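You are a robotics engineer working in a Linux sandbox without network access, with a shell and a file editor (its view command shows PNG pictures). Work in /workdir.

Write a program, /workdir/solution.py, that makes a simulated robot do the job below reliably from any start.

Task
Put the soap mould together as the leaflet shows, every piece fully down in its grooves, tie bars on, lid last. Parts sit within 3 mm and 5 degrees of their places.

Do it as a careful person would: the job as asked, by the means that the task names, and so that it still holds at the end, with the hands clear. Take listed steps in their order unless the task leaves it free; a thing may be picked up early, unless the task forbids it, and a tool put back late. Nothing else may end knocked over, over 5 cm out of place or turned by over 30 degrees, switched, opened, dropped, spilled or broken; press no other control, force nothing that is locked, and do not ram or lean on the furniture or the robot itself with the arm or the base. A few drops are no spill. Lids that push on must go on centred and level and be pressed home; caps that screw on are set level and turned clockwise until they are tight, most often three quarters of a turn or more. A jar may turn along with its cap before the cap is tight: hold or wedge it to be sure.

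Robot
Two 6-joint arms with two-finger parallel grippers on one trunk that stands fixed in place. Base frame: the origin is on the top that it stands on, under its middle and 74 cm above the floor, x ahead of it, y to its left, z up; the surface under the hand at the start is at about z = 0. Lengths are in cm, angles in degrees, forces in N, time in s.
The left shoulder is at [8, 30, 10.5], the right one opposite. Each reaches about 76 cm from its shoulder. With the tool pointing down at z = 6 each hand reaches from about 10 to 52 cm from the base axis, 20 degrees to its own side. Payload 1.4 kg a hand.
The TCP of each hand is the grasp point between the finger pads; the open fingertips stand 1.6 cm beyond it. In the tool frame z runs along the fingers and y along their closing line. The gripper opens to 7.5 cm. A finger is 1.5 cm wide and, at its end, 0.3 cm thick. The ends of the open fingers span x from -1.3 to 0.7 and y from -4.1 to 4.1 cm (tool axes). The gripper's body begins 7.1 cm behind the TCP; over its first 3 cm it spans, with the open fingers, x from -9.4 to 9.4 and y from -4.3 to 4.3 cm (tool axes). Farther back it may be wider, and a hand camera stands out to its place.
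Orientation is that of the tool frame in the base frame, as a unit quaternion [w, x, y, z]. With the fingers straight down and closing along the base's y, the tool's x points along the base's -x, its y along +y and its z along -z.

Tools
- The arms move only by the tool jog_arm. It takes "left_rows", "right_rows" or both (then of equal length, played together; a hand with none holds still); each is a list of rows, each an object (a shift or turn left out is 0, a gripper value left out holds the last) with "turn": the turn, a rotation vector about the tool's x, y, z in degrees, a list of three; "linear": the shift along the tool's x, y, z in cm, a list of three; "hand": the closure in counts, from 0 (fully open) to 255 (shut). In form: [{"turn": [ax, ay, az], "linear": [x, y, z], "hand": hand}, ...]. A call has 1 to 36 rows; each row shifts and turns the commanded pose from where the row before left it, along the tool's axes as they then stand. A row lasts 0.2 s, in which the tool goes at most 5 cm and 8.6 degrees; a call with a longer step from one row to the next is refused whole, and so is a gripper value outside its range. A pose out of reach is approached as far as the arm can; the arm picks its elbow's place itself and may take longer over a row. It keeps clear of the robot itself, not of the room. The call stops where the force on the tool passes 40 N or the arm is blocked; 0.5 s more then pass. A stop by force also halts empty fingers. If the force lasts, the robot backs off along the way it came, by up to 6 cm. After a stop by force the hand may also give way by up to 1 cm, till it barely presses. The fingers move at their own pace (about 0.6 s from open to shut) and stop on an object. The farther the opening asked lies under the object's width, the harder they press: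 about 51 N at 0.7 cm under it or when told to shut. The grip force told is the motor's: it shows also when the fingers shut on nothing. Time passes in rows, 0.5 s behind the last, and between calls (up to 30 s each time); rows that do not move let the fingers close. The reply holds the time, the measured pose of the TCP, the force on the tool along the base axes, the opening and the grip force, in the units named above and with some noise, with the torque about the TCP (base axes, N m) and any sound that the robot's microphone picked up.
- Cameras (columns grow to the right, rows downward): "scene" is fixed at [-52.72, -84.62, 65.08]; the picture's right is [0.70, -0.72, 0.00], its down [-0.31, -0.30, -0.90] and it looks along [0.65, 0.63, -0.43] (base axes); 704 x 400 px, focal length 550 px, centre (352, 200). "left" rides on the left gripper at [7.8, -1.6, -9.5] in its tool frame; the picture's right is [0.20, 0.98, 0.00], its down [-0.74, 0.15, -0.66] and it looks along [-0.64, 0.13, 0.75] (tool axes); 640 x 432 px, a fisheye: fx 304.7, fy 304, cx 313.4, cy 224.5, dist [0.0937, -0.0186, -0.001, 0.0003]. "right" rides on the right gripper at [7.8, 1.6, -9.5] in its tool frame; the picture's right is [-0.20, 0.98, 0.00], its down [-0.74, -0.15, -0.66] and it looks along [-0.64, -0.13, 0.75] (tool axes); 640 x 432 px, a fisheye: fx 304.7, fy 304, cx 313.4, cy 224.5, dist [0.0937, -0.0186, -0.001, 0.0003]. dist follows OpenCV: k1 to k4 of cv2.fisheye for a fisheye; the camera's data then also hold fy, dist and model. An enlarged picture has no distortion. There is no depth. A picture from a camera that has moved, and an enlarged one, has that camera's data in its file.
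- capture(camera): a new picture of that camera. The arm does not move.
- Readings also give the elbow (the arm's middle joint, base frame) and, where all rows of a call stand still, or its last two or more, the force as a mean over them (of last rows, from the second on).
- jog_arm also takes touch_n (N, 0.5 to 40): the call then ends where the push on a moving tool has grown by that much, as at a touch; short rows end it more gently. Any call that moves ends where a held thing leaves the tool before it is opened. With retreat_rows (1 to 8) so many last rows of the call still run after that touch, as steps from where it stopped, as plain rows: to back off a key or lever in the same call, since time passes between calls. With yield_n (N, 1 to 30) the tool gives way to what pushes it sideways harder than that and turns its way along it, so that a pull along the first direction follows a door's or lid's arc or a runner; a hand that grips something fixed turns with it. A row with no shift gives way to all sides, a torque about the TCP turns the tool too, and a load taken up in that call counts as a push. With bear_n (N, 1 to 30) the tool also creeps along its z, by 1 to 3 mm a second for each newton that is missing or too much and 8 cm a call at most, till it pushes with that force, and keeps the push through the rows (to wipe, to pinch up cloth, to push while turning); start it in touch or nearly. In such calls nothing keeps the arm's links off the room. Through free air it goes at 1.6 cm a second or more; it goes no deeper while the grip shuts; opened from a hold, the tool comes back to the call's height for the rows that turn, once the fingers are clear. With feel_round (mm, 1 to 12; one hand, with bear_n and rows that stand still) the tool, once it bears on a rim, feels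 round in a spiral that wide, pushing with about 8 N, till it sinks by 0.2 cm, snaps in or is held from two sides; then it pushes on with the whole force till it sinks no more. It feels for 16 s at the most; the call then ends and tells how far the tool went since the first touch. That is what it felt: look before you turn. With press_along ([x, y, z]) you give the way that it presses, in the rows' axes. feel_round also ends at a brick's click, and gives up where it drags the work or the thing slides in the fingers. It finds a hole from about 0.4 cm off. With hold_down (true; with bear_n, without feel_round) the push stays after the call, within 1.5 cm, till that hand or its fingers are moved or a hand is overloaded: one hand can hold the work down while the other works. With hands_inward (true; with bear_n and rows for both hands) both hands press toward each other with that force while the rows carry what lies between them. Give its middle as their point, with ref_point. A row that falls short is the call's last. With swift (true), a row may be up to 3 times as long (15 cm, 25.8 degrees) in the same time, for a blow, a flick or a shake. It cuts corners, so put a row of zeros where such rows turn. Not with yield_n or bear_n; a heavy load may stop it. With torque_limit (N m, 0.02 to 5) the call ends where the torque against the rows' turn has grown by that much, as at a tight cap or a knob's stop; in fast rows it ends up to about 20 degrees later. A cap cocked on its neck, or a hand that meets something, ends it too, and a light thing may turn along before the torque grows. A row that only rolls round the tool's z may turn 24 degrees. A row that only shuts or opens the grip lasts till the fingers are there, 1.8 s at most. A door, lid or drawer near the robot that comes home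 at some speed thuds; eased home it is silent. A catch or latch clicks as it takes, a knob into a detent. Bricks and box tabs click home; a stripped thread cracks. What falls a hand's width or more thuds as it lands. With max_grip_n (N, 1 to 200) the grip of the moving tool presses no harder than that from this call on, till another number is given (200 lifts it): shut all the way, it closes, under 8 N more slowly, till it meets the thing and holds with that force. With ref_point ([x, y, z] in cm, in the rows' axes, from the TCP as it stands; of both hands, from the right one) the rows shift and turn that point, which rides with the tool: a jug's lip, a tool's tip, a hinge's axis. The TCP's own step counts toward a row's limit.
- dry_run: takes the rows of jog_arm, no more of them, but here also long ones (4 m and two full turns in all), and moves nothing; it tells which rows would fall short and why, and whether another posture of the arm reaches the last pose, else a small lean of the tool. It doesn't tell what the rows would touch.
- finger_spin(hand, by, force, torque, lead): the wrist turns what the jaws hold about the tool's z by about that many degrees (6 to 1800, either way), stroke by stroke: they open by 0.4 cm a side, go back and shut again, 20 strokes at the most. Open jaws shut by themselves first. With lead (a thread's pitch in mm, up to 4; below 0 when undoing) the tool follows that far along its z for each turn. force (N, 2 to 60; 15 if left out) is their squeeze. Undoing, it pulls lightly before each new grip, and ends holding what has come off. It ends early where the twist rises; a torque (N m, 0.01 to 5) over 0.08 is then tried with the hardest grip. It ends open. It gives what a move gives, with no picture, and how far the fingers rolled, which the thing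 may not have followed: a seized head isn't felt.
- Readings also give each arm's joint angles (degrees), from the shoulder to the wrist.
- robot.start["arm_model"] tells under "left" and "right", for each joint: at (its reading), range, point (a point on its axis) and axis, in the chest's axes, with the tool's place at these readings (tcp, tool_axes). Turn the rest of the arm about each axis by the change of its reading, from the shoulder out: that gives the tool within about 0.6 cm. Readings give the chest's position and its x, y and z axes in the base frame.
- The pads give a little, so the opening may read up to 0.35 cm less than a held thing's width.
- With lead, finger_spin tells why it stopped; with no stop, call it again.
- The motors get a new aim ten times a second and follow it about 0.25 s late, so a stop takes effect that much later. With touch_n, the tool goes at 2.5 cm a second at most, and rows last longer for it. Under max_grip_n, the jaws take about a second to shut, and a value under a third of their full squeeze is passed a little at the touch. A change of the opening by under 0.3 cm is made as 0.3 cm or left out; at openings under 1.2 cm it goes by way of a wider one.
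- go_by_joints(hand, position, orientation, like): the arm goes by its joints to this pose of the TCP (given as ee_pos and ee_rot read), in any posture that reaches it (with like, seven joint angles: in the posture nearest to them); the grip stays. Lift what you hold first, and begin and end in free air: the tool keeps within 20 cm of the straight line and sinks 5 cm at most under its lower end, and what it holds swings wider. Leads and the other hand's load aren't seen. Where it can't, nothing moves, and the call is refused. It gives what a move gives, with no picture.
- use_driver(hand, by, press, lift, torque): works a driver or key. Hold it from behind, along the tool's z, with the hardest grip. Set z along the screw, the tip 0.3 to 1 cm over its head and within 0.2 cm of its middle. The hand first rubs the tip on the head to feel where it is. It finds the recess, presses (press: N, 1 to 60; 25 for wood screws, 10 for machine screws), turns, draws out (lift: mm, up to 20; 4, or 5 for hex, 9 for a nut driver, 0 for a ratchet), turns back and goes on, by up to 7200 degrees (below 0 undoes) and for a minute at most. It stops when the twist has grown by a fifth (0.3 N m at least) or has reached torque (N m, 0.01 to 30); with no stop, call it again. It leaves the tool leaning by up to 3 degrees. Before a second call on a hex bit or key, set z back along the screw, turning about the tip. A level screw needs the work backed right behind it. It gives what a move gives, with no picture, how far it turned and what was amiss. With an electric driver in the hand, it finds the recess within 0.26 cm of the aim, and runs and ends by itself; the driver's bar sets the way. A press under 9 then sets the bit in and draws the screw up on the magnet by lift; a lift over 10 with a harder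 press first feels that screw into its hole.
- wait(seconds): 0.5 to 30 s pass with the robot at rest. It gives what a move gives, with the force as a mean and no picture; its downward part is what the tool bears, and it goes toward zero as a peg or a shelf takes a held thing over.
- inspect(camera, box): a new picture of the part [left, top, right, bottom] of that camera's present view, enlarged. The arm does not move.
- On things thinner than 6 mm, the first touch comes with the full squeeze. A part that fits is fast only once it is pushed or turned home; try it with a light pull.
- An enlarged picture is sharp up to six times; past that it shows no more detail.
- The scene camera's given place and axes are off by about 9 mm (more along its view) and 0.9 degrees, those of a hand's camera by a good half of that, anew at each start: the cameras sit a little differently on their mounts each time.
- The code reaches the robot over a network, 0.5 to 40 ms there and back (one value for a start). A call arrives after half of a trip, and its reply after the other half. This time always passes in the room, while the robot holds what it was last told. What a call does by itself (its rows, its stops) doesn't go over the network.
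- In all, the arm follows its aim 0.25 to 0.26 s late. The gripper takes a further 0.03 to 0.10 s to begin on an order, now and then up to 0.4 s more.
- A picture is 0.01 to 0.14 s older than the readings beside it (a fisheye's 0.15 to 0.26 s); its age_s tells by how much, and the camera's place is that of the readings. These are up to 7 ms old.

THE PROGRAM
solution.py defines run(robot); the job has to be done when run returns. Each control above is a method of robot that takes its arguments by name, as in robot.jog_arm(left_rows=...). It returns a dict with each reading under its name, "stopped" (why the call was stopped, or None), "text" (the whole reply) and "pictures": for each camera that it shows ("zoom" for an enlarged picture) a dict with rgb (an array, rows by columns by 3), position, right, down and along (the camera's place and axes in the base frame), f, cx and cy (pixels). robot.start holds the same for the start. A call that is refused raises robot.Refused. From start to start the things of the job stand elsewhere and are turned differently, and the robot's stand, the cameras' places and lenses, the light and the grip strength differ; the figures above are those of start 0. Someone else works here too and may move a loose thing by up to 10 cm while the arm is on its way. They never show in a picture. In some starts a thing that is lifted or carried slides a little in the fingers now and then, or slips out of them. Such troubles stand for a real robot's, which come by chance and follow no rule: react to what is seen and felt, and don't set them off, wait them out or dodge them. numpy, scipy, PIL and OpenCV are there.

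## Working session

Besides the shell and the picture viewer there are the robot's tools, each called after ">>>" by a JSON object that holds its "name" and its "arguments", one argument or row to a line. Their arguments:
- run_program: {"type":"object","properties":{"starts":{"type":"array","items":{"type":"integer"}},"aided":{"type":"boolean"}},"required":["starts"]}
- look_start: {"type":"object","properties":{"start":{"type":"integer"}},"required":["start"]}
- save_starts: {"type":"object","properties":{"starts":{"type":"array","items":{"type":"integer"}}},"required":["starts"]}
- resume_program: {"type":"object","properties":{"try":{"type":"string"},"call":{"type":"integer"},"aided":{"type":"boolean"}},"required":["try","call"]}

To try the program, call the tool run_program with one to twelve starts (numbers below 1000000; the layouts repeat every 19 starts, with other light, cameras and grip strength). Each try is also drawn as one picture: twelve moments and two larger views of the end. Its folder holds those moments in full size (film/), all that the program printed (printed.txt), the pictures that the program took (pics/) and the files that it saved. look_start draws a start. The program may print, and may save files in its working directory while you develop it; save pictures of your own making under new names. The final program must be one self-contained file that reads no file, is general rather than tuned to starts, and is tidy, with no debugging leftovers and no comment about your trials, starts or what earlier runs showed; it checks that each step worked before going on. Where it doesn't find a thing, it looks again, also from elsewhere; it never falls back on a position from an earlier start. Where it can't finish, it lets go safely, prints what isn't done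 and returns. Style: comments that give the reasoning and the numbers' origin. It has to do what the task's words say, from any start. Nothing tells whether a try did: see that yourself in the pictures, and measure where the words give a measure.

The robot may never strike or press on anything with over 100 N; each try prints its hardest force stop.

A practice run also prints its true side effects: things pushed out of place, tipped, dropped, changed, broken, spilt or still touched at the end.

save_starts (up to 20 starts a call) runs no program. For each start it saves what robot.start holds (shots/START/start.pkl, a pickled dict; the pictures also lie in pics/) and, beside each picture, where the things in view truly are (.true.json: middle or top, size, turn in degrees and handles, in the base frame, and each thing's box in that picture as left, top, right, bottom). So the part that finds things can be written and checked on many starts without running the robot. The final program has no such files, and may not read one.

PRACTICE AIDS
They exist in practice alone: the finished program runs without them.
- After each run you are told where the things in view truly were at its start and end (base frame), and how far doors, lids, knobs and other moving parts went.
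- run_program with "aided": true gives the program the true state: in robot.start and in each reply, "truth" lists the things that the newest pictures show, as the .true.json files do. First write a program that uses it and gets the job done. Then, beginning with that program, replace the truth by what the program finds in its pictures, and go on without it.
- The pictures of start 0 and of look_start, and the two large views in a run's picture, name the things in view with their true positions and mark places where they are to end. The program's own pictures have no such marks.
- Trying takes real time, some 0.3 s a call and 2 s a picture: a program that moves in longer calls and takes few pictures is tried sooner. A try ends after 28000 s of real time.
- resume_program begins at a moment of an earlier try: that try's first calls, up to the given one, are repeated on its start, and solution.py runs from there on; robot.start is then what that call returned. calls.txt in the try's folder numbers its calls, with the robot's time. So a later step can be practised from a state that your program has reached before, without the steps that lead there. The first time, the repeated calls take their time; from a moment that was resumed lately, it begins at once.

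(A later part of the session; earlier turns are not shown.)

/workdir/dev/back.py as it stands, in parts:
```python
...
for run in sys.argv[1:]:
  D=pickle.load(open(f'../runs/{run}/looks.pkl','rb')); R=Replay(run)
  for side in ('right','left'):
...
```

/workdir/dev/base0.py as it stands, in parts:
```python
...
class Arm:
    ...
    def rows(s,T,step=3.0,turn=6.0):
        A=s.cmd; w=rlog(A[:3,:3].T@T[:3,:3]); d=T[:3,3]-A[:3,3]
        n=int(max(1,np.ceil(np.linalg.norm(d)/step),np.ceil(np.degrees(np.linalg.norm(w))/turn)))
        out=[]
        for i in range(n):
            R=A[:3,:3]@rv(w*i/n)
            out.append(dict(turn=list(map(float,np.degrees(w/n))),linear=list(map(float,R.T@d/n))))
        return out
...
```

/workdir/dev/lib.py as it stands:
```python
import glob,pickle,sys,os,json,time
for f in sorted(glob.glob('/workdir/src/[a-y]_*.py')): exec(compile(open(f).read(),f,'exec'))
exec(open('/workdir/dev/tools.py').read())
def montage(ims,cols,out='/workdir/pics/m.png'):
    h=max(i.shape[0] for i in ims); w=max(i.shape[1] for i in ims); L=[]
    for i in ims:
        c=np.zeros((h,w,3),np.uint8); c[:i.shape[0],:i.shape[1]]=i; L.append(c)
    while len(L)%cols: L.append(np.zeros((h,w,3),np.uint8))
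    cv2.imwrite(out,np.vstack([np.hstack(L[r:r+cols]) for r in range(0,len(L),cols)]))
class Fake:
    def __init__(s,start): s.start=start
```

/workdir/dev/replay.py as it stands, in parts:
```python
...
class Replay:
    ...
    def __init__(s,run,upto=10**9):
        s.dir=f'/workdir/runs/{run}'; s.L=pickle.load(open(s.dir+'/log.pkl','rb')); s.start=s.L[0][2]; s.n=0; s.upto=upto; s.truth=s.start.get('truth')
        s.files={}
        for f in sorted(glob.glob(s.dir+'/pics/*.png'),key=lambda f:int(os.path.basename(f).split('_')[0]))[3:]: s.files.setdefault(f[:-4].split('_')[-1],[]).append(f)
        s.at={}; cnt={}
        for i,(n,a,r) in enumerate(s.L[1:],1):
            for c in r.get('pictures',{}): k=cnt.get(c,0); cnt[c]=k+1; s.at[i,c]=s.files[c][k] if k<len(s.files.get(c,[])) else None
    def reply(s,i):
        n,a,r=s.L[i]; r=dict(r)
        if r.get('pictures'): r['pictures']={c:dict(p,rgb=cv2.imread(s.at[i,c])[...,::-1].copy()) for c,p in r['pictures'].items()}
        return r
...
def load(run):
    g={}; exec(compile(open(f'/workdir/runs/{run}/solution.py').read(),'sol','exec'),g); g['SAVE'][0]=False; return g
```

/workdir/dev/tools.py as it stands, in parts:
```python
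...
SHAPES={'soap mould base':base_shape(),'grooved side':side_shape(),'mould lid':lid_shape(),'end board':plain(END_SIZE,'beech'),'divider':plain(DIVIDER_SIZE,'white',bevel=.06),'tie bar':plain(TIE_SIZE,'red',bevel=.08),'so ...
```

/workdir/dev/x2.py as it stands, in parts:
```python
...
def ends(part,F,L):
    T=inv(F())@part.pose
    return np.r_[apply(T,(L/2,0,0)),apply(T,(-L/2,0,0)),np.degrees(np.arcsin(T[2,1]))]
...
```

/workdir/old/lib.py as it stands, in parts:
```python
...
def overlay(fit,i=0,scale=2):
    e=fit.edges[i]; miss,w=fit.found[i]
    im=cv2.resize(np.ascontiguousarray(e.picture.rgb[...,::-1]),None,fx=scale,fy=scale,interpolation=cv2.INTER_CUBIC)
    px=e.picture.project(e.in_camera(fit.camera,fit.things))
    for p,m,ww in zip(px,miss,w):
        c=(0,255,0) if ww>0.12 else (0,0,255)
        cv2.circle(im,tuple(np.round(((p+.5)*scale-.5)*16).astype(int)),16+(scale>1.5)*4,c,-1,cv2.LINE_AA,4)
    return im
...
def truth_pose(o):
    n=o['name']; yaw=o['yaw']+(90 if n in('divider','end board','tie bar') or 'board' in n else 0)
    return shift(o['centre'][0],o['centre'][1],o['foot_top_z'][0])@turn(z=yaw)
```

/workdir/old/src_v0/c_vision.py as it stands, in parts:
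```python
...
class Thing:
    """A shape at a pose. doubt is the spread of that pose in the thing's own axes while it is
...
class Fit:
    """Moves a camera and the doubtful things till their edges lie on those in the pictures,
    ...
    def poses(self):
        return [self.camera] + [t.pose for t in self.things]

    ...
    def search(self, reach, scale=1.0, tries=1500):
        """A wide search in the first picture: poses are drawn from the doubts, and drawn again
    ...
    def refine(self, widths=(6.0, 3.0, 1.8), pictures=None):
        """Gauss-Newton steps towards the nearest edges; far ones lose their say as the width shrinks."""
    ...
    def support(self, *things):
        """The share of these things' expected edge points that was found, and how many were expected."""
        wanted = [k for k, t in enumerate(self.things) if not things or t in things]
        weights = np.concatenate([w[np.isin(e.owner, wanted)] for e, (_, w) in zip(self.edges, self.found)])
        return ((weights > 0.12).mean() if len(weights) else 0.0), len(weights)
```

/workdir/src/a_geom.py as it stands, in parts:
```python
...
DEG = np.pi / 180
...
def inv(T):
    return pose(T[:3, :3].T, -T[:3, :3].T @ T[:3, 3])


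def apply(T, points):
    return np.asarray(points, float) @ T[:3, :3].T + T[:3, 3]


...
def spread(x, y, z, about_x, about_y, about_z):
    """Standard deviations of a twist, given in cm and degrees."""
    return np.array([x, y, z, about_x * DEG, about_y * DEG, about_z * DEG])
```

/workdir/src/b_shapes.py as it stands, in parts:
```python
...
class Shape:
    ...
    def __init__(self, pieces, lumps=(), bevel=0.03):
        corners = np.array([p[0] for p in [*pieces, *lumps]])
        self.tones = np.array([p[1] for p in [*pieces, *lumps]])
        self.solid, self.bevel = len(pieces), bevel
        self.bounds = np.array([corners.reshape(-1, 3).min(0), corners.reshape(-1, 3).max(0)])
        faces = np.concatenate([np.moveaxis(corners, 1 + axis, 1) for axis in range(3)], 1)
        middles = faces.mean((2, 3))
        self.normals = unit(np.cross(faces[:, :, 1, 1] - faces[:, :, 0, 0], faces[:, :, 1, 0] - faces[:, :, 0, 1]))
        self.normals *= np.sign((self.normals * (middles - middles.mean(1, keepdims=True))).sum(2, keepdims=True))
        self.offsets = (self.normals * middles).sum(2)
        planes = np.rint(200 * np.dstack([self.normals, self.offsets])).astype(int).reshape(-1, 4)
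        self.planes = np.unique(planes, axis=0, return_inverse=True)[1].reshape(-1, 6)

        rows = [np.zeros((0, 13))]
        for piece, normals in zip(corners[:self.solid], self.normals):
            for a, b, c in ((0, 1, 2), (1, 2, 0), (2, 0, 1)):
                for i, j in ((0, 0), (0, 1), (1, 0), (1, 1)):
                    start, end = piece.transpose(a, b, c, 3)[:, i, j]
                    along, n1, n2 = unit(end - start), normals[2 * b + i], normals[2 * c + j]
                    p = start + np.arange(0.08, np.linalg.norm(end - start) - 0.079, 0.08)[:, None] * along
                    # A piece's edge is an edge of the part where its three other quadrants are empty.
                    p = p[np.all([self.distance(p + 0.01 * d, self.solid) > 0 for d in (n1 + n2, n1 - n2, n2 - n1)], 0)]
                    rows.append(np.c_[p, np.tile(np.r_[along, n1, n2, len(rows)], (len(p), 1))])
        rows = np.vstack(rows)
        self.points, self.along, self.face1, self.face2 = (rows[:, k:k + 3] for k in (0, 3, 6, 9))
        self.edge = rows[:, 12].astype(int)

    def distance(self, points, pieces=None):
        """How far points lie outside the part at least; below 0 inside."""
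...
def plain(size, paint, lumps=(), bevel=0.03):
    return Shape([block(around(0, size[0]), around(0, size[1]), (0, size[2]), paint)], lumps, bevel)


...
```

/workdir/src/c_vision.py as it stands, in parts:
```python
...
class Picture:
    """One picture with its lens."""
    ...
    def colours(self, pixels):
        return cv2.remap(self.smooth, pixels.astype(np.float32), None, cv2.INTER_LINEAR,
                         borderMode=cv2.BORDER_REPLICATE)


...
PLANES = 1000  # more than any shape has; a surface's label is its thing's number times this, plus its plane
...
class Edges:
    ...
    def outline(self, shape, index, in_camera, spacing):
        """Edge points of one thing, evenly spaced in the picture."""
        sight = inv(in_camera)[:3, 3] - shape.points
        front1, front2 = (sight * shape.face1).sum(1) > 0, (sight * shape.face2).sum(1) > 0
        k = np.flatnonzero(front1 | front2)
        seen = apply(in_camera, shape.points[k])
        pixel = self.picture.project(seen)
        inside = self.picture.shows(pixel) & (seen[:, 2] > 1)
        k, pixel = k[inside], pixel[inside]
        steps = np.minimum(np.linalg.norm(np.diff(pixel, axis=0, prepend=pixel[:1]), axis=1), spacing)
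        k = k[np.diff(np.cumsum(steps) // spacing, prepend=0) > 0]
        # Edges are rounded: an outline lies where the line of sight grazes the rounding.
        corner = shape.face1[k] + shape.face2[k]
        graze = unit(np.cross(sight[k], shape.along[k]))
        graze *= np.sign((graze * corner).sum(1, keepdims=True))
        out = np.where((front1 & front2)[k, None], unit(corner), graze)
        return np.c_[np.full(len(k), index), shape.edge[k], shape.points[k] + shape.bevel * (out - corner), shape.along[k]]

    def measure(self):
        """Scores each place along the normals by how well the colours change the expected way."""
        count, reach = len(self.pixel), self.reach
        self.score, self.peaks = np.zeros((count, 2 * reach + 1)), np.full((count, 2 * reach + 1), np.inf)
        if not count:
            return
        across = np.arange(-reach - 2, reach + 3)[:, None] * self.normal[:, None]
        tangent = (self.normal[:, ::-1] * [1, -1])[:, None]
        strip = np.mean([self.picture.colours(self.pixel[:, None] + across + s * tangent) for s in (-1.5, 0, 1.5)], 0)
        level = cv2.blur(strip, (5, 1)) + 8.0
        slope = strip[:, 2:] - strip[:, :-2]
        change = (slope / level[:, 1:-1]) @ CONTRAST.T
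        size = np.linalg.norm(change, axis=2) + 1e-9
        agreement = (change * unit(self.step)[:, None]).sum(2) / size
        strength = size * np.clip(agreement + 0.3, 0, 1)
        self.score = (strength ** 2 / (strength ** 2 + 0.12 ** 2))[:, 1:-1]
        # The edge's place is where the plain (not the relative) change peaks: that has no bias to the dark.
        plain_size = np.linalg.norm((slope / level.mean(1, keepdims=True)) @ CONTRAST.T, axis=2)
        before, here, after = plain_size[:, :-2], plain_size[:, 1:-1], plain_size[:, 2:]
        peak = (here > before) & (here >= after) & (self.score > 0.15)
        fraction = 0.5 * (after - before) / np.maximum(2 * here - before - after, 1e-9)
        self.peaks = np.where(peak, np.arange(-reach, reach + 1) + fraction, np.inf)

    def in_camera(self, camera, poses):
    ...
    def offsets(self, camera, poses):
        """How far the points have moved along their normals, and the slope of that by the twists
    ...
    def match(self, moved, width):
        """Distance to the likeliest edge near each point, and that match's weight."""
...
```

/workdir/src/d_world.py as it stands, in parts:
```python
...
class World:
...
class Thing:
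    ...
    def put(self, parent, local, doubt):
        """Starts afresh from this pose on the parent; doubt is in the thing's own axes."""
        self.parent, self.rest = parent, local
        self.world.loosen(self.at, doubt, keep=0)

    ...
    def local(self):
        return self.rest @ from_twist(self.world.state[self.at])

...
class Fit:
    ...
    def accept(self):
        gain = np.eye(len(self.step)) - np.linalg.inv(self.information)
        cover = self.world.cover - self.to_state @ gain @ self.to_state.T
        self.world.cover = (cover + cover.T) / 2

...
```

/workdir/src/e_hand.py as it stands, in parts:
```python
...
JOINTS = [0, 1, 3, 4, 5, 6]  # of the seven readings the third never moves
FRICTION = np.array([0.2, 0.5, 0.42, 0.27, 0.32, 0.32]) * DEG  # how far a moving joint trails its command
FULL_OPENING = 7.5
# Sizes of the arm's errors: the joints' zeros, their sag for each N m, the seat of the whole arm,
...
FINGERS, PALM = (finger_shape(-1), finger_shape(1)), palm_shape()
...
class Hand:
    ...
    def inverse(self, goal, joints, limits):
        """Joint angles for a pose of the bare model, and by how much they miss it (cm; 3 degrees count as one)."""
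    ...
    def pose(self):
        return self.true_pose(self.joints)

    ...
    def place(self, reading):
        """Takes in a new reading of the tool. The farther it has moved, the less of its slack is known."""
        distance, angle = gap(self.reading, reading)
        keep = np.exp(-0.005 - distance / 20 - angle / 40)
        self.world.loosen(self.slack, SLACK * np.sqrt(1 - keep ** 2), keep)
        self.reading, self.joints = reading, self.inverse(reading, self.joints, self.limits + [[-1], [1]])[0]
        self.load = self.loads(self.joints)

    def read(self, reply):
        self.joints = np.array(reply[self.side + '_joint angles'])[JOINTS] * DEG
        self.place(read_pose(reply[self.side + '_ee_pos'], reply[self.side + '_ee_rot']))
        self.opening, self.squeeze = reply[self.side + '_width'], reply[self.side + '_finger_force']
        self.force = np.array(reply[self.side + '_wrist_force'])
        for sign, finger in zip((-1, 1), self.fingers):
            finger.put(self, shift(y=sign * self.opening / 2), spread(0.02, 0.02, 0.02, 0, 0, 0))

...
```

```bash
cd /workdir/dev && python3 - <<'E'
s=open('/workdir/src/c_vision.py').read()
old=s[s.index("        steps = np.minimum(np.linalg.norm(np.diff(pixel"):s.index("        # Edges are rounded")]
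new='''        # Short edges get their points closer together, as they alone tell where a thin part ends.
        steps = np.linalg.norm(np.diff(pixel, axis=0, prepend=pixel[:1]), axis=1)
        steps = np.minimum(steps * np.where(shape.short[k], 3, 1), spacing)
        k = k[np.diff(np.cumsum(steps) // spacing, prepend=0) > 0]
'''
open('/workdir/src/c_vision.py','w').write(s.replace(old,new))
s=open('/workdir/src/b_shapes.py').read()
s=s.replace('''        self.edge = rows[:, 12].astype(int)
''','''        self.edge = rows[:, 12].astype(int)
        self.short = np.bincount(self.edge)[self.edge] < 16
''')
open('/workdir/src/b_shapes.py','w').write(s)
E
cat > planes.py <<'E'
# estimate plane offsets / bevels / pixel bias from the looks of runs
from lib import *
import lib
from replay import Replay
names=list(SHAPES); idx={}; n=0
for k in names: idx[k]=n; n+=SHAPES[k].planes.max()+2
NB=n; n+=4
Hs=np.zeros((n,n)); b=np.zeros(n); allres=[]
GAM=float(os.environ.get('GAM',1))
if GAM!=1:
    oi=Picture.__init__
    def init(s,d):
        oi(s,d); s.smooth=cv2.GaussianBlur((255*(s.rgb/255.)**GAM).astype(np.float32),(0,0),0.7)
    Picture.__init__=init
for run in sys.argv[1:]:
  D=pickle.load(open(f'../runs/{run}/looks.pkl','rb')); R=Replay(run)
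  for d in D:
    if d['n']>int(os.environ.get('UPTO',9999)): break
    pics=[Picture(list(R.reply(i)['pictures'].values())[0]) for i in range(d['n'],d['n1']+1)]
    w=World(); cam=Thing(w,'cam'); cam.put(None,d['cam'],spread(.1,.1,.1,.3,.3,.3)); traced=[]; fi=0
    for name,_,P,par,tr in d['things']:
        sh=SHAPES.get(name) or (PALM if 'palm' in name else FINGERS[fi%2]); fi+='finger' in name
        t=Thing(w,name,sh); t.put(None,P,spread(.1,.1,.1,.3,.3,.3) if par!='hand' else spread(.4,.1,.4,.5,2,.5))
        if tr and name in SHAPES: traced.append(t)
    f=Fit(w,cam,pics,traced).refine((3,1.8))
    if f.support()[0]<.8: continue
    A=[];B=[];y=[];W=[]
    for pi,(e,(miss,wt)) in enumerate(zip(f.edges,f.found)):
        zoom=np.sqrt(e.picture.f[0]/pics[0].f[0]); c,poses=f.poses(); moved,sl=e.offsets(c,poses); miss,wt=e.match(moved,2.5*zoom)
        own=sl.reshape(len(sl),-1,6)[np.arange(len(sl)),e.owner+1,:3]; J=np.zeros((len(sl),n))
        for k in np.unique(e.owner):
            t=f.things[k]; sh=t.shape; m=np.flatnonzero(e.owner==k); first=np.searchsorted(sh.edge,e.edge[m]); piece=(e.edge[m]-1)//12
            for nn in (sh.face1[first],sh.face2[first]):
                face=np.einsum('nfk,nk->nf',sh.normals[piece],nn).argmax(1)
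                J[m,idx[t.name]+sh.planes[piece,face]]+=(own[m]*nn).sum(1)
            al=sh.along[first]; dv=e.local[m]-sh.points[first]; dv-=al*(dv*al).sum(1,keepdims=True)
            J[m,idx[t.name]+sh.planes.max()+1]=(own[m]*dv).sum(1)/sh.bevel
        pa=e.pixel+e.normal*(moved+miss)[:,None]; lum=lambda s: np.log(e.picture.colours((pa+s*e.normal)[:,None])[:,0].mean(1)+5)/GAM
        J[:,NB+(pi>0)]=lum(-2.5)-lum(2.5)
        J[:,NB+2:]=e.normal*0
        _,g,sz=np.unique(e.owner*PLANES+e.edge,return_inverse=True,return_counts=True)
        A.append(J);B.append(sl@f.to_twists);y.append(miss);W.append(wt/(1+sz[g]/8)/(.4*zoom)**2); allres+=list(miss[wt>.12]/zoom)
    A,B,y,W=np.vstack(A),np.vstack(B),np.concatenate(y),np.concatenate(W)
    C=np.linalg.inv(B.T@(W[:,None]*B)+np.eye(B.shape[1])); AB=A.T@(W[:,None]*B)
    Hs+=A.T@(W[:,None]*A)-AB@C@AB.T; b+=A.T@(W*y)-AB@C@(B.T@(W*y)-f.step)
pr=np.full(n,.05); pr[NB:]=1
C=np.linalg.inv(Hs+np.diag(1/pr**2)); x=C@b; sd=np.sqrt(np.diag(C))
print('rms',np.std(allres),'bias',x[NB:NB+2])
for k in names:
    sh=SHAPES[k]; out=[]
    for p in range(sh.planes.max()+1):
        pc,fc=np.argwhere(sh.planes==p)[0]
        if sd[idx[k]+p]<.04: sg=1 if fc%2 else -1; out.append('%s%s%.2f:%+.2f'%('-+'[fc%2],'xyz'[fc//2],sg*sh.offsets[pc,fc],sg*x[idx[k]+p]))
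    print(k,'bevel %.2f'%(sh.bevel+x[idx[k]+sh.planes.max()+1]),' '.join(out))
E
UPTO=280 python3 planes.py 010_start3; UPTO=280 GAM=2.2 python3 planes.py 010_start3 | head -1
```

```text
rms 0.4363127311766865 bias [0.25 0.2 ]
soap mould base bevel 0.01 -x16.55:+0.01 -x-18.50:-0.03 -y5.70:-0.00 -y-4.20:+0.01 -y-7.50:+0.01 -z-0.00:+0.19 +z2.60:-0.05 +y-5.70:+0.01 +y4.20:+0.00 +y7.50:-0.01 +x-16.55:-0.00 +x18.50:-0.01
grooved side bevel 0.01 -x14.09:+0.01 -x9.08:-0.01 -x4.66:-0.01 -x0.25:-0.00 -x-4.16:-0.00 -x-8.58:+0.01 -x-12.98:+0.04 -x-16.50:-0.01 -y-0.10:+0.00 -y-0.70:+0.00 -z-0.00:-0.00 +z7.30:-0.02 +y0.70:-0.01 +x-14.09:+0.00 +x-9.08:-0.00 +x-4.66:-0.01 +x-0.25:-0.02 +x4.16:-0.02 +x8.58:-0.03 +x12.98:-0.02 +x16.50:+0.02
mould lid bevel 0.12 -x-13.90:+0.02 -y-5.65:-0.02 -z-0.00:+0.04 +z1.00:-0.08 +y5.65:-0.00 +x13.90:+0.03
end board bevel -0.03 -x-4.80:+0.03 -y-0.50:+0.01 -z-0.00:-0.01 +z6.00:-0.03 +y0.50:-0.02 +x4.80:-0.01
divider bevel 0.00 -x-4.80:+0.01 -y-0.20:+0.03 -z-0.00:+0.12 +z5.45:-0.03 +y0.20:-0.00 +x4.80:-0.07
tie bar bevel 0.08 -x-6.40:+0.01 -y-1.10:-0.02 -z-0.00:+0.01 +z1.50:-0.00 +y1.10:-0.00 +x6.40:-0.03
soap mould dividers board bevel 0.03 -x-15.50:-0.02 -x-17.50:+0.00 -y-0.80:-0.01 -y-11.50:-0.02 -z-0.00:+0.04 +z1.40:-0.05 +z3.00:-0.01 +y10.80:-0.04 +y11.50:-0.02 +x16.00:-0.08 +x17.50:-0.00
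soap mould sides board bevel 0.12 -x9.60:-0.02 -x-12.60:+0.04 -x-17.50:-0.03 -y2.45:+0.05 -y-12.50:-0.06 -z-0.00:+0.09 +z1.40:-0.07 +z3.00:-0.09 +y11.80:-0.11 +y12.50:+0.04 +x-9.60:+0.03 +x12.60:-0.02 +x17.50:+0.02
rms 0.43985967631797923 bias [-0.18 -0.28]
```

```bash
cd /workdir/dev && python3 - <<'E'
s=open('/workdir/src/c_vision.py').read()
s=s.replace('''        self.peaks = np.where(peak, np.arange(-reach, reach + 1) + fraction, np.inf)
''','''        # Blur spreads light into the dark: an edge shows 0.22 pixels aside for each factor e of contrast.
        light = np.log(strip.mean(2) + 5.0)
        glare = 0.22 * (light[:, :-4] - light[:, 4:])
        self.peaks = np.where(peak, np.arange(-reach, reach + 1) + fraction - glare, np.inf)
''')
open('/workdir/src/c_vision.py','w').write(s)
s=open('/workdir/src/e_hand.py').read()
s=s.replace('''FRICTION = np.array([0.2, 0.5, 0.42, 0.27, 0.32, 0.32]) * DEG  # how far a moving joint trails its command
''','''BACKLASH = np.array([0.11, 0.035, 0.01, 0.01, 0.04, 0.035]) * DEG  # how far a moving link trails its reading
FRICTION = np.array([0.2, 0.5, 0.42, 0.27, 0.32, 0.32]) * DEG + BACKLASH  # and how far its command
''')
s=s.replace('''        self.reading, self.joints = reading, self.inverse(reading, self.joints, self.limits + [[-1], [1]])[0]
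''','''        self.reading, self.motors = reading, self.inverse(reading, self.motors, self.limits + [[-1], [1]])[0]
        self.joints = np.clip(self.joints, self.motors - BACKLASH, self.motors + BACKLASH)
''')
s=s.replace("        self.joints = np.array(reply[self.side + '_joint angles'])[JOINTS] * DEG","        self.motors = np.array(reply[self.side + '_joint angles'])[JOINTS] * DEG")
open('/workdir/src/e_hand.py','w').write(s)
E
cat > held.py <<'E'
from lib import *
from replay import Replay
run=sys.argv[1]; D=pickle.load(open(f'../runs/{run}/looks.pkl','rb')); R=Replay(run)
if len(sys.argv)>4: SHAPES['divider']=plain((9.6,.4,float(sys.argv[4])),'white',bevel=float(sys.argv[5]))
ims=[]
for d in D:
    if not int(sys.argv[2])<=d['n']<=int(sys.argv[3]): continue
    if not any(p=='hand' and n in SHAPES for n,_,_,p,_ in d['things']): continue
    pics=[Picture(list(R.reply(i)['pictures'].values())[0]) for i in range(d['n'],d['n1']+1)]
    w=World(); cam=Thing(w,'cam'); cam.put(None,d['cam'],spread(.1,.1,.1,.3,.3,.3)); traced=[]; fi=0
    for name,_,P,par,tr in d['things']:
        sh=SHAPES.get(name) or (PALM if 'palm' in name else FINGERS[fi%2]); fi+='finger' in name
        t=Thing(w,name,sh)
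        if par=='hand': t.put(cam,inv(d['cam'])@P,spread(.4,.05,.4,.3,3,.3) if name in SHAPES else np.zeros(6))
        else: t.put(None,P,spread(.03,.03,.03,.1,.1,.1))
        if tr and name in SHAPES: traced.append(t)
        if par=='hand' and name in SHAPES: held=t
        if name=='soap mould base': base=t
    f=Fit(w,cam,pics,traced).search().refine(); f.accept(); T=inv(base.pose)@held.pose; L=held.shape.bounds[1,0]
    hand=cam.pose@inv(d['cam'])@d['hand']; sd=np.sqrt(np.diag(w.cover)[held.at]); sd[3:]/=DEG
    tb=[o for o in d['truth'] if o['name']==held.name]; c=apply(held.pose,(0,0,held.shape.bounds[1,2]/2)); o=min(tb,key=lambda o:np.linalg.norm(c-o['centre']))
    print(d['n'],held.name,len(pics),'%.2f %d'%f.support(held),'grasp',(inv(held.pose)@hand)[:3,3],'%.1f'%np.degrees(np.arcsin((inv(held.pose)@hand)[0,2])),'sd',sd[[0,2,4]],'corners z',apply(T,[(L,0,0),(-L,0,0)])[:,2],'y %.2f'%T[1,3],'true',o['foot_top_z'][0],'dz %.2f'%(c[2]-o['centre'][2]))
    ims.append(overlay(f,0,3)[:800,500:1300])
montage(ims[:1]+ims[3:4],2)
E
python3 held.py 010_start3 106 260
```

```text
115 end board 1 0.64 83 grasp [-0.13 -0.04  4.42] 18.8 sd [0.03 0.07 0.29] corners z [10.8  10.58] y -13.60 true 10.6 dz 0.08
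117 end board 1 0.00 0 grasp [-0.11 -0.05  4.38] 18.7 sd [0.4 0.4 3. ] corners z [11.41 12.26] y -0.23 true 11.1 dz 0.05
119 end board 3 0.00 0 grasp [-0.1  -0.05  4.38] 18.7 sd [0.4 0.4 3. ] corners z [8.37 9.81] y -0.43 true 8.2 dz 0.01
130 end board 3 0.00 0 grasp [-0.1  -0.05  4.38] 18.7 sd [0.4 0.4 3. ] corners z [ 9.41 10.69] y -0.35 true 9.2 dz 0.09
134 end board 2 0.00 0 grasp [-0.1  -0.05  4.38] 18.6 sd [0.4 0.4 3. ] corners z [7.24 8.89] y -0.67 true 7.0 dz 0.05
137 end board 2 0.00 0 grasp [-0.1  -0.05  4.37] 18.6 sd [0.4 0.4 3. ] corners z [6.58 6.72] y -0.31 true 6.3 dz 0.08
140 end board 1 0.71 42 grasp [-0.12 -0.03  4.42] 18.7 sd [0.15 0.06 0.8 ] corners z [2.77 2.74] y -0.04 true 2.6 dz -0.02
156 end board 1 0.71 91 grasp [-0.15 -0.05  3.92] 18.1 sd [0.02 0.05 0.24] corners z [9.82 9.51] y -12.05 true 9.4 dz 0.22
158 end board 1 0.90 89 grasp [-0.18 -0.06  3.92] 18.0 sd [0.02 0.04 0.22] corners z [12.33 12.14] y 4.14 true 12.0 dz 0.19
160 end board 3 0.42 222 grasp [-0.15 -0.04  3.98] 18.8 sd [0.01 0.03 0.12] corners z [8.1  9.79] y -0.62 true 7.9 dz 0.06
163 end board 3 0.43 221 grasp [-0.16 -0.04  3.98] 18.8 sd [0.01 0.03 0.14] corners z [8.1  9.79] y -0.58 true 7.9 dz 0.06
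167 end board 2 0.47 152 grasp [-0.18 -0.06  3.93] 18.2 sd [0.02 0.03 0.16] corners z [7.02 8.72] y -0.66 true 6.8 dz 0.10
170 end board 2 0.57 136 grasp [-0.15 -0.06  3.93] 18.3 sd [0.04 0.04 0.32] corners z [6.55 6.69] y -0.21 true 6.3 dz 0.10
173 end board 1 0.91 35 grasp [-0.07 -0.07  3.93] 18.9 sd [0.1  0.05 0.64] corners z [2.78 2.83] y -0.15 true 2.6 dz 0.09
187 divider 1 1.00 75 grasp [-0.21 -0.06  3.76] 18.3 sd [0.03 0.08 0.33] corners z [11.   10.76] y -25.62 true 10.7 dz 0.08
189 divider 1 0.91 75 grasp [-0.2  -0.07  3.76] 18.1 sd [0.03 0.09 0.39] corners z [11.66 12.87] y -0.82 true 11.1 dz 0.30
191 divider 3 0.95 152 grasp [-0.01 -0.14  3.41] 16.6 sd [0.02 0.05 0.23] corners z [ 9.15 10.45] y -0.45 true 8.4 dz 0.41
202 divider 3 0.91 152 grasp [ 0.   -0.14  3.4 ] 16.6 sd [0.02 0.06 0.27] corners z [ 9.06 10.42] y -0.32 true 8.3 dz 0.37
206 divider 2 0.91 95 grasp [ 0.01 -0.15  3.38] 16.5 sd [0.02 0.05 0.24] corners z [7.51 8.92] y -0.43 true 6.7 dz 0.43
209 divider 2 1.00 129 grasp [-0.13 -0.09  3.61] 17.6 sd [0.04 0.07 0.4 ] corners z [6.52 6.77] y -0.10 true 6.1 dz 0.20
212 divider 1 1.00 23 grasp [-0.14 -0.09  3.67] 18.3 sd [0.4  0.09 0.98] corners z [2.85 2.91] y 0.11 true 2.6 dz 0.07
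227 divider 1 1.00 78 grasp [-0.08 -0.06  3.93] 18.8 sd [0.03 0.08 0.32] corners z [11.01 10.81] y -23.52 true 10.8 dz 0.10
229 divider 1 0.97 75 grasp [-0.02 -0.1   3.84] 18.5 sd [0.03 0.09 0.39] corners z [11.6  12.86] y -0.46 true 11.3 dz 0.19
231 divider 3 0.90 156 grasp [ 0.05 -0.1   3.74] 17.9 sd [0.02 0.05 0.26] corners z [ 8.98 10.46] y -0.59 true 8.5 dz 0.28
237 divider 3 0.88 162 grasp [-0.07 -0.05  3.95] 18.9 sd [0.02 0.05 0.24] corners z [ 8.95 10.5 ] y -0.30 true 8.7 dz 0.08
241 divider 2 0.94 119 grasp [-0.04 -0.07  3.88] 18.4 sd [0.02 0.05 0.23] corners z [ 8.89 10.19] y -0.32 true 8.6 dz 0.10
245 divider 2 0.88 119 grasp [-0.1  -0.04  3.99] 18.8 sd [0.02 0.05 0.22] corners z [ 8.76 10.1 ] y -0.20 true 8.6 dz -0.00
248 divider 2 1.00 136 grasp [-0.06 -0.07  3.91] 18.6 sd [0.03 0.08 0.33] corners z [8.97 8.72] y 0.13 true 8.7 dz 0.11
252 divider 2 0.98 127 grasp [-0.   -0.09  3.81] 18.2 sd [0.03 0.08 0.4 ] corners z [7.04 7.13] y -0.11 true 6.6 dz 0.16
255 divider 1 1.00 24 grasp [-0.05 -0.11  3.82] 19.2 sd [0.4  0.1  1.03] corners z [2.89 2.96] y 0.03 true 2.6 dz 0.21
```

```bash
cd /workdir; ls; ls src dev runs 2>/dev/null; wc -l src/* dev/*; cat src/a_geom.py src/b_shapes.py
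```

```text
__pycache__
dev
mont.py
old
pics
runs
shots
solution.py
src
start0
dev:
back.py
base0.py
calib.pkl
calib.py
calib2.py
cam.py
d.json
dims.py
dims2.py
drag.py
e1.py
e2.py
e3.py
e4.py
e5.py
fing.py
gather.py
harness.py
held.py
kin.py
lag.py
lib.py
mk.sh
planes.py
reach.py
reach2.py
replay.py
stub.py
t1.py
t2.py
t3.py
tools.py
x1.py
x2.py
x3.py

runs:
002_start9
003_start9
004_start5
005_start9
006_start13
006_start14
007_start5
008_start1
008_start14
009_start3
010_start3

src:
a_geom.py
b_shapes.py
c_vision.py
d_world.py
e_hand.py
    96 src/a_geom.py
   157 src/b_shapes.py
   161 src/c_vision.py
   150 src/d_world.py
   263 src/e_hand.py
    18 dev/back.py
    35 dev/base0.py
  3986 dev/calib.pkl
    11 dev/calib.py
    34 dev/calib2.py
    23 dev/cam.py
     0 dev/d.json
    39 dev/dims.py
    36 dev/dims2.py
    33 dev/drag.py
    13 dev/e1.py
    24 dev/e2.py
    11 dev/e3.py
    45 dev/e4.py
    32 dev/e5.py
    41 dev/fing.py
    19 dev/gather.py
    27 dev/harness.py
    24 dev/held.py
    41 dev/kin.py
    34 dev/lag.py
    11 dev/lib.py
     2 dev/mk.sh
    54 dev/planes.py
    20 dev/reach.py
     8 dev/reach2.py
    26 dev/replay.py
    23 dev/stub.py
    19 dev/t1.py
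     7 dev/t2.py
    26 dev/t3.py
    15 dev/tools.py
    34 dev/x1.py
    46 dev/x2.py
    69 dev/x3.py
  5713 total
import cv2
import numpy as np
from scipy.linalg import block_diag


# ---------------------------------------------------------------- rigid motions
# A pose is a 4 x 4 matrix in cm. A twist is (shift in cm, rotation vector in radians).

DEG = np.pi / 180
UP = np.array([0.0, 0.0, 1.0])


def unit(v):
    v = np.asarray(v, float)
    return v / np.maximum(np.linalg.norm(v, axis=-1, keepdims=True), 1e-12)


def rot(vector):
    return cv2.Rodrigues(np.asarray(vector, float).reshape(3))[0]


def rotvec(R):
    v = np.array([R[2, 1] - R[1, 2], R[0, 2] - R[2, 0], R[1, 0] - R[0, 1]]) / 2
    sine, cosine = np.linalg.norm(v), (np.trace(R) - 1) / 2
    if cosine < -0.99:
        return cv2.Rodrigues(np.ascontiguousarray(R))[0].ravel()
    return v * np.arctan2(sine, cosine) / max(sine, 1e-12)


def nearest_rotation(M):
    u, _, vt = np.linalg.svd(np.asarray(M, float))
    return u @ vt


def pose(R=np.eye(3), p=(0, 0, 0)):
    T = np.eye(4)
    T[:3, :3], T[:3, 3] = R, p
    return T


def shift(x=0.0, y=0.0, z=0.0):
    return pose(p=(x, y, z))


def turn(x=0.0, y=0.0, z=0.0):
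    """A turn by a rotation vector in degrees."""
    return pose(rot(np.array([x, y, z]) * DEG))


def inv(T):
    return pose(T[:3, :3].T, -T[:3, :3].T @ T[:3, 3])


def apply(T, points):
    return np.asarray(points, float) @ T[:3, :3].T + T[:3, 3]


def from_twist(t):
    return pose(rot(t[3:]), t[:3])


def to_twist(T):
    return np.r_[T[:3, 3], rotvec(T[:3, :3])]


def carry(T):
    """Converts a twist in the axes of T into a twist in the axes that T is given in."""
    R = T[:3, :3]
    return np.block([[R, np.cross(T[:3, 3], R.T).T], [np.zeros((3, 3)), R]])


def blend(A, B, share):
    """The pose on the straight way from A to B."""
    return pose(A[:3, :3] @ rot(share * rotvec(A[:3, :3].T @ B[:3, :3])),
                A[:3, 3] + share * (B[:3, 3] - A[:3, 3]))


def gap(A, B):
    """Distance (cm) and angle (degrees) between two poses."""
    t = to_twist(inv(A) @ B)
    return np.linalg.norm(t[:3]), np.linalg.norm(t[3:]) / DEG


def heading(T):
    return np.arctan2(T[1, 0], T[0, 0]) / DEG


def wrap(angle, period=360.0):
    return (angle + period / 2) % period - period / 2


def spread(x, y, z, about_x, about_y, about_z):
    """Standard deviations of a twist, given in cm and degrees."""
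    return np.array([x, y, z, about_x * DEG, about_y * DEG, about_z * DEG])


# ---------------------------------------------------------------- the parts
# Sizes in cm, measured on enlarged pictures of the kit. Every part has its origin in the middle
# of its underside, x along its length, y through its thickness and z up.

BASE_SIZE = (37.0, 15.0, 2.6)
SIDE_SIZE = (33.0, 1.4, 7.3)
END_SIZE = (9.6, 1.0, 6.0)
DIVIDER_SIZE = (9.6, 0.4, 5.45)
TIE_SIZE = (12.8, 2.2, 1.5)
LID_SIZE = (27.8, 11.3, 1.0)
PLAY = 0.1  # every groove and slot is this much wider and longer than its part
GROOVE_Y, GROOVE_FLOOR = 4.95, 1.2
SLOT_DEPTH, SLOT_PITCH, END_X = 0.6, 4.414, 13.535
PIN_X, PIN_WIDTH, PIN_TOP = 15.3, 0.8, 9.2
KNOB_WIDTH, KNOB_TOP = 2.7, 4.0
BOARD_TOP, HOLDER_TOP = 1.4, 3.0  # the two blue boards, and the wooden holders on them

# Colours of upward faces as the hand cameras show them; only their differences are used.
PAINT = dict(table=(125, 112, 94), beech=(165, 112, 62), pine=(190, 155, 98), white=(205, 205, 205),
             red=(160, 55, 55), blue=(70, 98, 125), walnut=(85, 48, 38), grip=(45, 45, 47))
WALL, NOOK = -0.35, -1.0  # log brightness of an upright face, and of a face inside a groove


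def taper(low, high, z, paint, nooks=()):
    """A piece between two rectangles (x limits, y limits) at the heights z. nooks names its
    faces inside grooves: 0 to 5 for -x, +x, -y, +y, -z, +z."""
    corners = [[[(sorted(r[0])[i], sorted(r[1])[j], h) for r, h in zip((low, high), z)]
                for j in (0, 1)] for i in (0, 1)]
    shade = np.array([WALL, WALL, WALL, WALL, NOOK, 0.0]) * (paint != 'grip')
    shade[list(nooks)] = NOOK
    return np.array(corners, float), np.log(PAINT[paint]) + shade[:, None]


def block(x, y, z, paint, nooks=()):
    return taper((x, y), (x, y), z, paint, nooks)


def around(middle, width):
    return middle - width / 2, middle + width / 2


class Shape:
    """A part as a union of six-faced pieces, with points along its outer edges. Round details
    are given as rough pieces (lumps), which hide things but have no edges to fit."""

    def __init__(self, pieces, lumps=(), bevel=0.03):
        corners = np.array([p[0] for p in [*pieces, *lumps]])
        self.tones = np.array([p[1] for p in [*pieces, *lumps]])
        self.solid, self.bevel = len(pieces), bevel
        self.bounds = np.array([corners.reshape(-1, 3).min(0), corners.reshape(-1, 3).max(0)])
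        faces = np.concatenate([np.moveaxis(corners, 1 + axis, 1) for axis in range(3)], 1)
        middles = faces.mean((2, 3))
        self.normals = unit(np.cross(faces[:, :, 1, 1] - faces[:, :, 0, 0], faces[:, :, 1, 0] - faces[:, :, 0, 1]))
        self.normals *= np.sign((self.normals * (middles - middles.mean(1, keepdims=True))).sum(2, keepdims=True))
        self.offsets = (self.normals * middles).sum(2)
        planes = np.rint(200 * np.dstack([self.normals, self.offsets])).astype(int).reshape(-1, 4)
        self.planes = np.unique(planes, axis=0, return_inverse=True)[1].reshape(-1, 6)

        rows = [np.zeros((0, 13))]
        for piece, normals in zip(corners[:self.solid], self.normals):
            for a, b, c in ((0, 1, 2), (1, 2, 0), (2, 0, 1)):
                for i, j in ((0, 0), (0, 1), (1, 0), (1, 1)):
                    start, end = piece.transpose(a, b, c, 3)[:, i, j]
                    along, n1, n2 = unit(end - start), normals[2 * b + i], normals[2 * c + j]
                    p = start + np.arange(0.08, np.linalg.norm(end - start) - 0.079, 0.08)[:, None] * along
                    # A piece's edge is an edge of the part where its three other quadrants are empty.
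                    p = p[np.all([self.distance(p + 0.01 * d, self.solid) > 0 for d in (n1 + n2, n1 - n2, n2 - n1)], 0)]
                    rows.append(np.c_[p, np.tile(np.r_[along, n1, n2, len(rows)], (len(p), 1))])
        rows = np.vstack(rows)
        self.points, self.along, self.face1, self.face2 = (rows[:, k:k + 3] for k in (0, 3, 6, 9))
        self.edge = rows[:, 12].astype(int)
        self.short = np.bincount(self.edge)[self.edge] < 16

    def distance(self, points, pieces=None):
        """How far points lie outside the part at least; below 0 inside."""
        return (np.tensordot(points, self.normals[:pieces], (1, 2)) - self.offsets[:pieces]).max(2).min(1)

    def cast(self, origin, rays):
        """For rays from one point: the distance to the part, the piece and the face that they meet."""
        reach = np.full(len(rays), np.inf)
        piece, face = np.zeros(len(rays), int), np.zeros(len(rays), int)
        t = (self.bounds - origin)[:, None] / np.where(rays == 0, 1e-12, rays)
        near = np.flatnonzero(np.maximum(t.min(0).max(1), 0) <= t.max(0).min(1))
        if len(near):
            rate = np.tensordot(self.normals.swapaxes(0, 1), rays[near], (2, 1))
            t = (self.offsets - self.normals @ origin).T[:, :, None] / np.where(rate == 0, 1e-12, rate)
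            enter, leave = np.where(rate < 0, t, -np.inf), np.where(rate < 0, np.inf, t).min(0)
            first = enter.max(0)
            first[(first > leave) | (first < 0)] = np.inf
            k, n = first.argmin(0), np.arange(len(near))
            reach[near], piece[near], face[near] = first[k, n], k, enter[:, k, n].argmax(0)
        return reach, piece, face


def plain(size, paint, lumps=(), bevel=0.03):
    return Shape([block(around(0, size[0]), around(0, size[1]), (0, size[2]), paint)], lumps, bevel)


def base_shape():
    length, width, height = BASE_SIZE
    rise, half = (GROOVE_FLOOR, height), (SIDE_SIZE[0] + PLAY) / 2
    inner, outer = around(GROOVE_Y, SIDE_SIZE[1] + PLAY)
    return Shape([block(around(0, length), around(0, width), (0, GROOVE_FLOOR), 'beech', [5]),
                  block((-half, half), (-inner, inner), rise, 'beech', [2, 3]),
                  block((-half, half), (outer, width / 2), rise, 'beech', [2]),
                  block((-half, half), (-outer, -width / 2), rise, 'beech', [3]),
                  block((half, length / 2), around(0, width), rise, 'beech', [0]),
                  block((-half, -length / 2), around(0, width), rise, 'beech', [1])])


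def side_shape():
    """Its slots face -y."""
    length, thick, height = SIDE_SIZE
    slots = [around(-END_X, END_SIZE[1] + PLAY),
             *[around(k * SLOT_PITCH, DIVIDER_SIZE[1] + PLAY) for k in range(-2, 3)],
             around(END_X, END_SIZE[1] + PLAY)]
    teeth = np.r_[-length / 2, np.ravel(slots), length / 2].reshape(-1, 2)
    back = SLOT_DEPTH - thick / 2
    pieces = [block(around(0, length), (back, thick / 2), (0, height), 'pine', [2])]
    pieces += [block(x, (-thick / 2, back), (0, height), 'pine', [f for f in (0, 1) if abs(x[f]) < length / 2])
               for x in teeth]
    pins = [block(around(x, PIN_WIDTH), around(0, PIN_WIDTH), (height, PIN_TOP), 'beech') for x in (-PIN_X, PIN_X)]
    return Shape(pieces, pins)


def lid_shape():
    knob = block(around(0, KNOB_WIDTH), around(0, KNOB_WIDTH), (LID_SIZE[2], KNOB_TOP), 'walnut')
    return plain(LID_SIZE, 'pine', [knob], 0.1)


def rack_shape():
    """The board with the slotted block that the dividers and end boards stand in."""
    return Shape([block(around(0, 35), around(0, 23), (0, BOARD_TOP), 'blue'),
                  block(around(0.25, 31.5), around(5, 11.6), (BOARD_TOP, HOLDER_TOP), 'beech')], bevel=0.1)


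def stand_shape():
    """The board with the two holders that the sides stand in."""
    holders = [block(around(x, 3), (2.45, 11.8), (BOARD_TOP, HOLDER_TOP), 'beech') for x in (-11.1, 11.1)]
    return Shape([block(around(0, 35), around(0, 25), (0, BOARD_TOP), 'blue'), *holders], bevel=0.1)


# Sections through a finger in the tool's axes: z, the limits in x, and the thickness.
FINGER = [(-5.0, (-5.2, 0.75), 2.34), (-1.0, (-2.5, 0.72), 0.72), (0.9, (-1.12, 0.73), 0.39), (1.6, (-0.38, 0.7), 0.28)]


def finger_shape(sign):
    """The finger on this side of y, with its pad at y = 0; the lump is its carriage."""
    pieces = [taper((a[1], (0, sign * a[2])), (b[1], (0, sign * b[2])), (a[0], b[0]), 'grip')
              for a, b in zip(FINGER, FINGER[1:])]
    return Shape(pieces, [block((-5.5, 1.0), (0, sign * 2.6), (-7.1, FINGER[0][0]), 'grip')], 0.05)


def palm_shape():
    return Shape([], [block((-9.4, 2.5), (-6.5, 6.5), (-9.0, -6.5), 'grip')])
```

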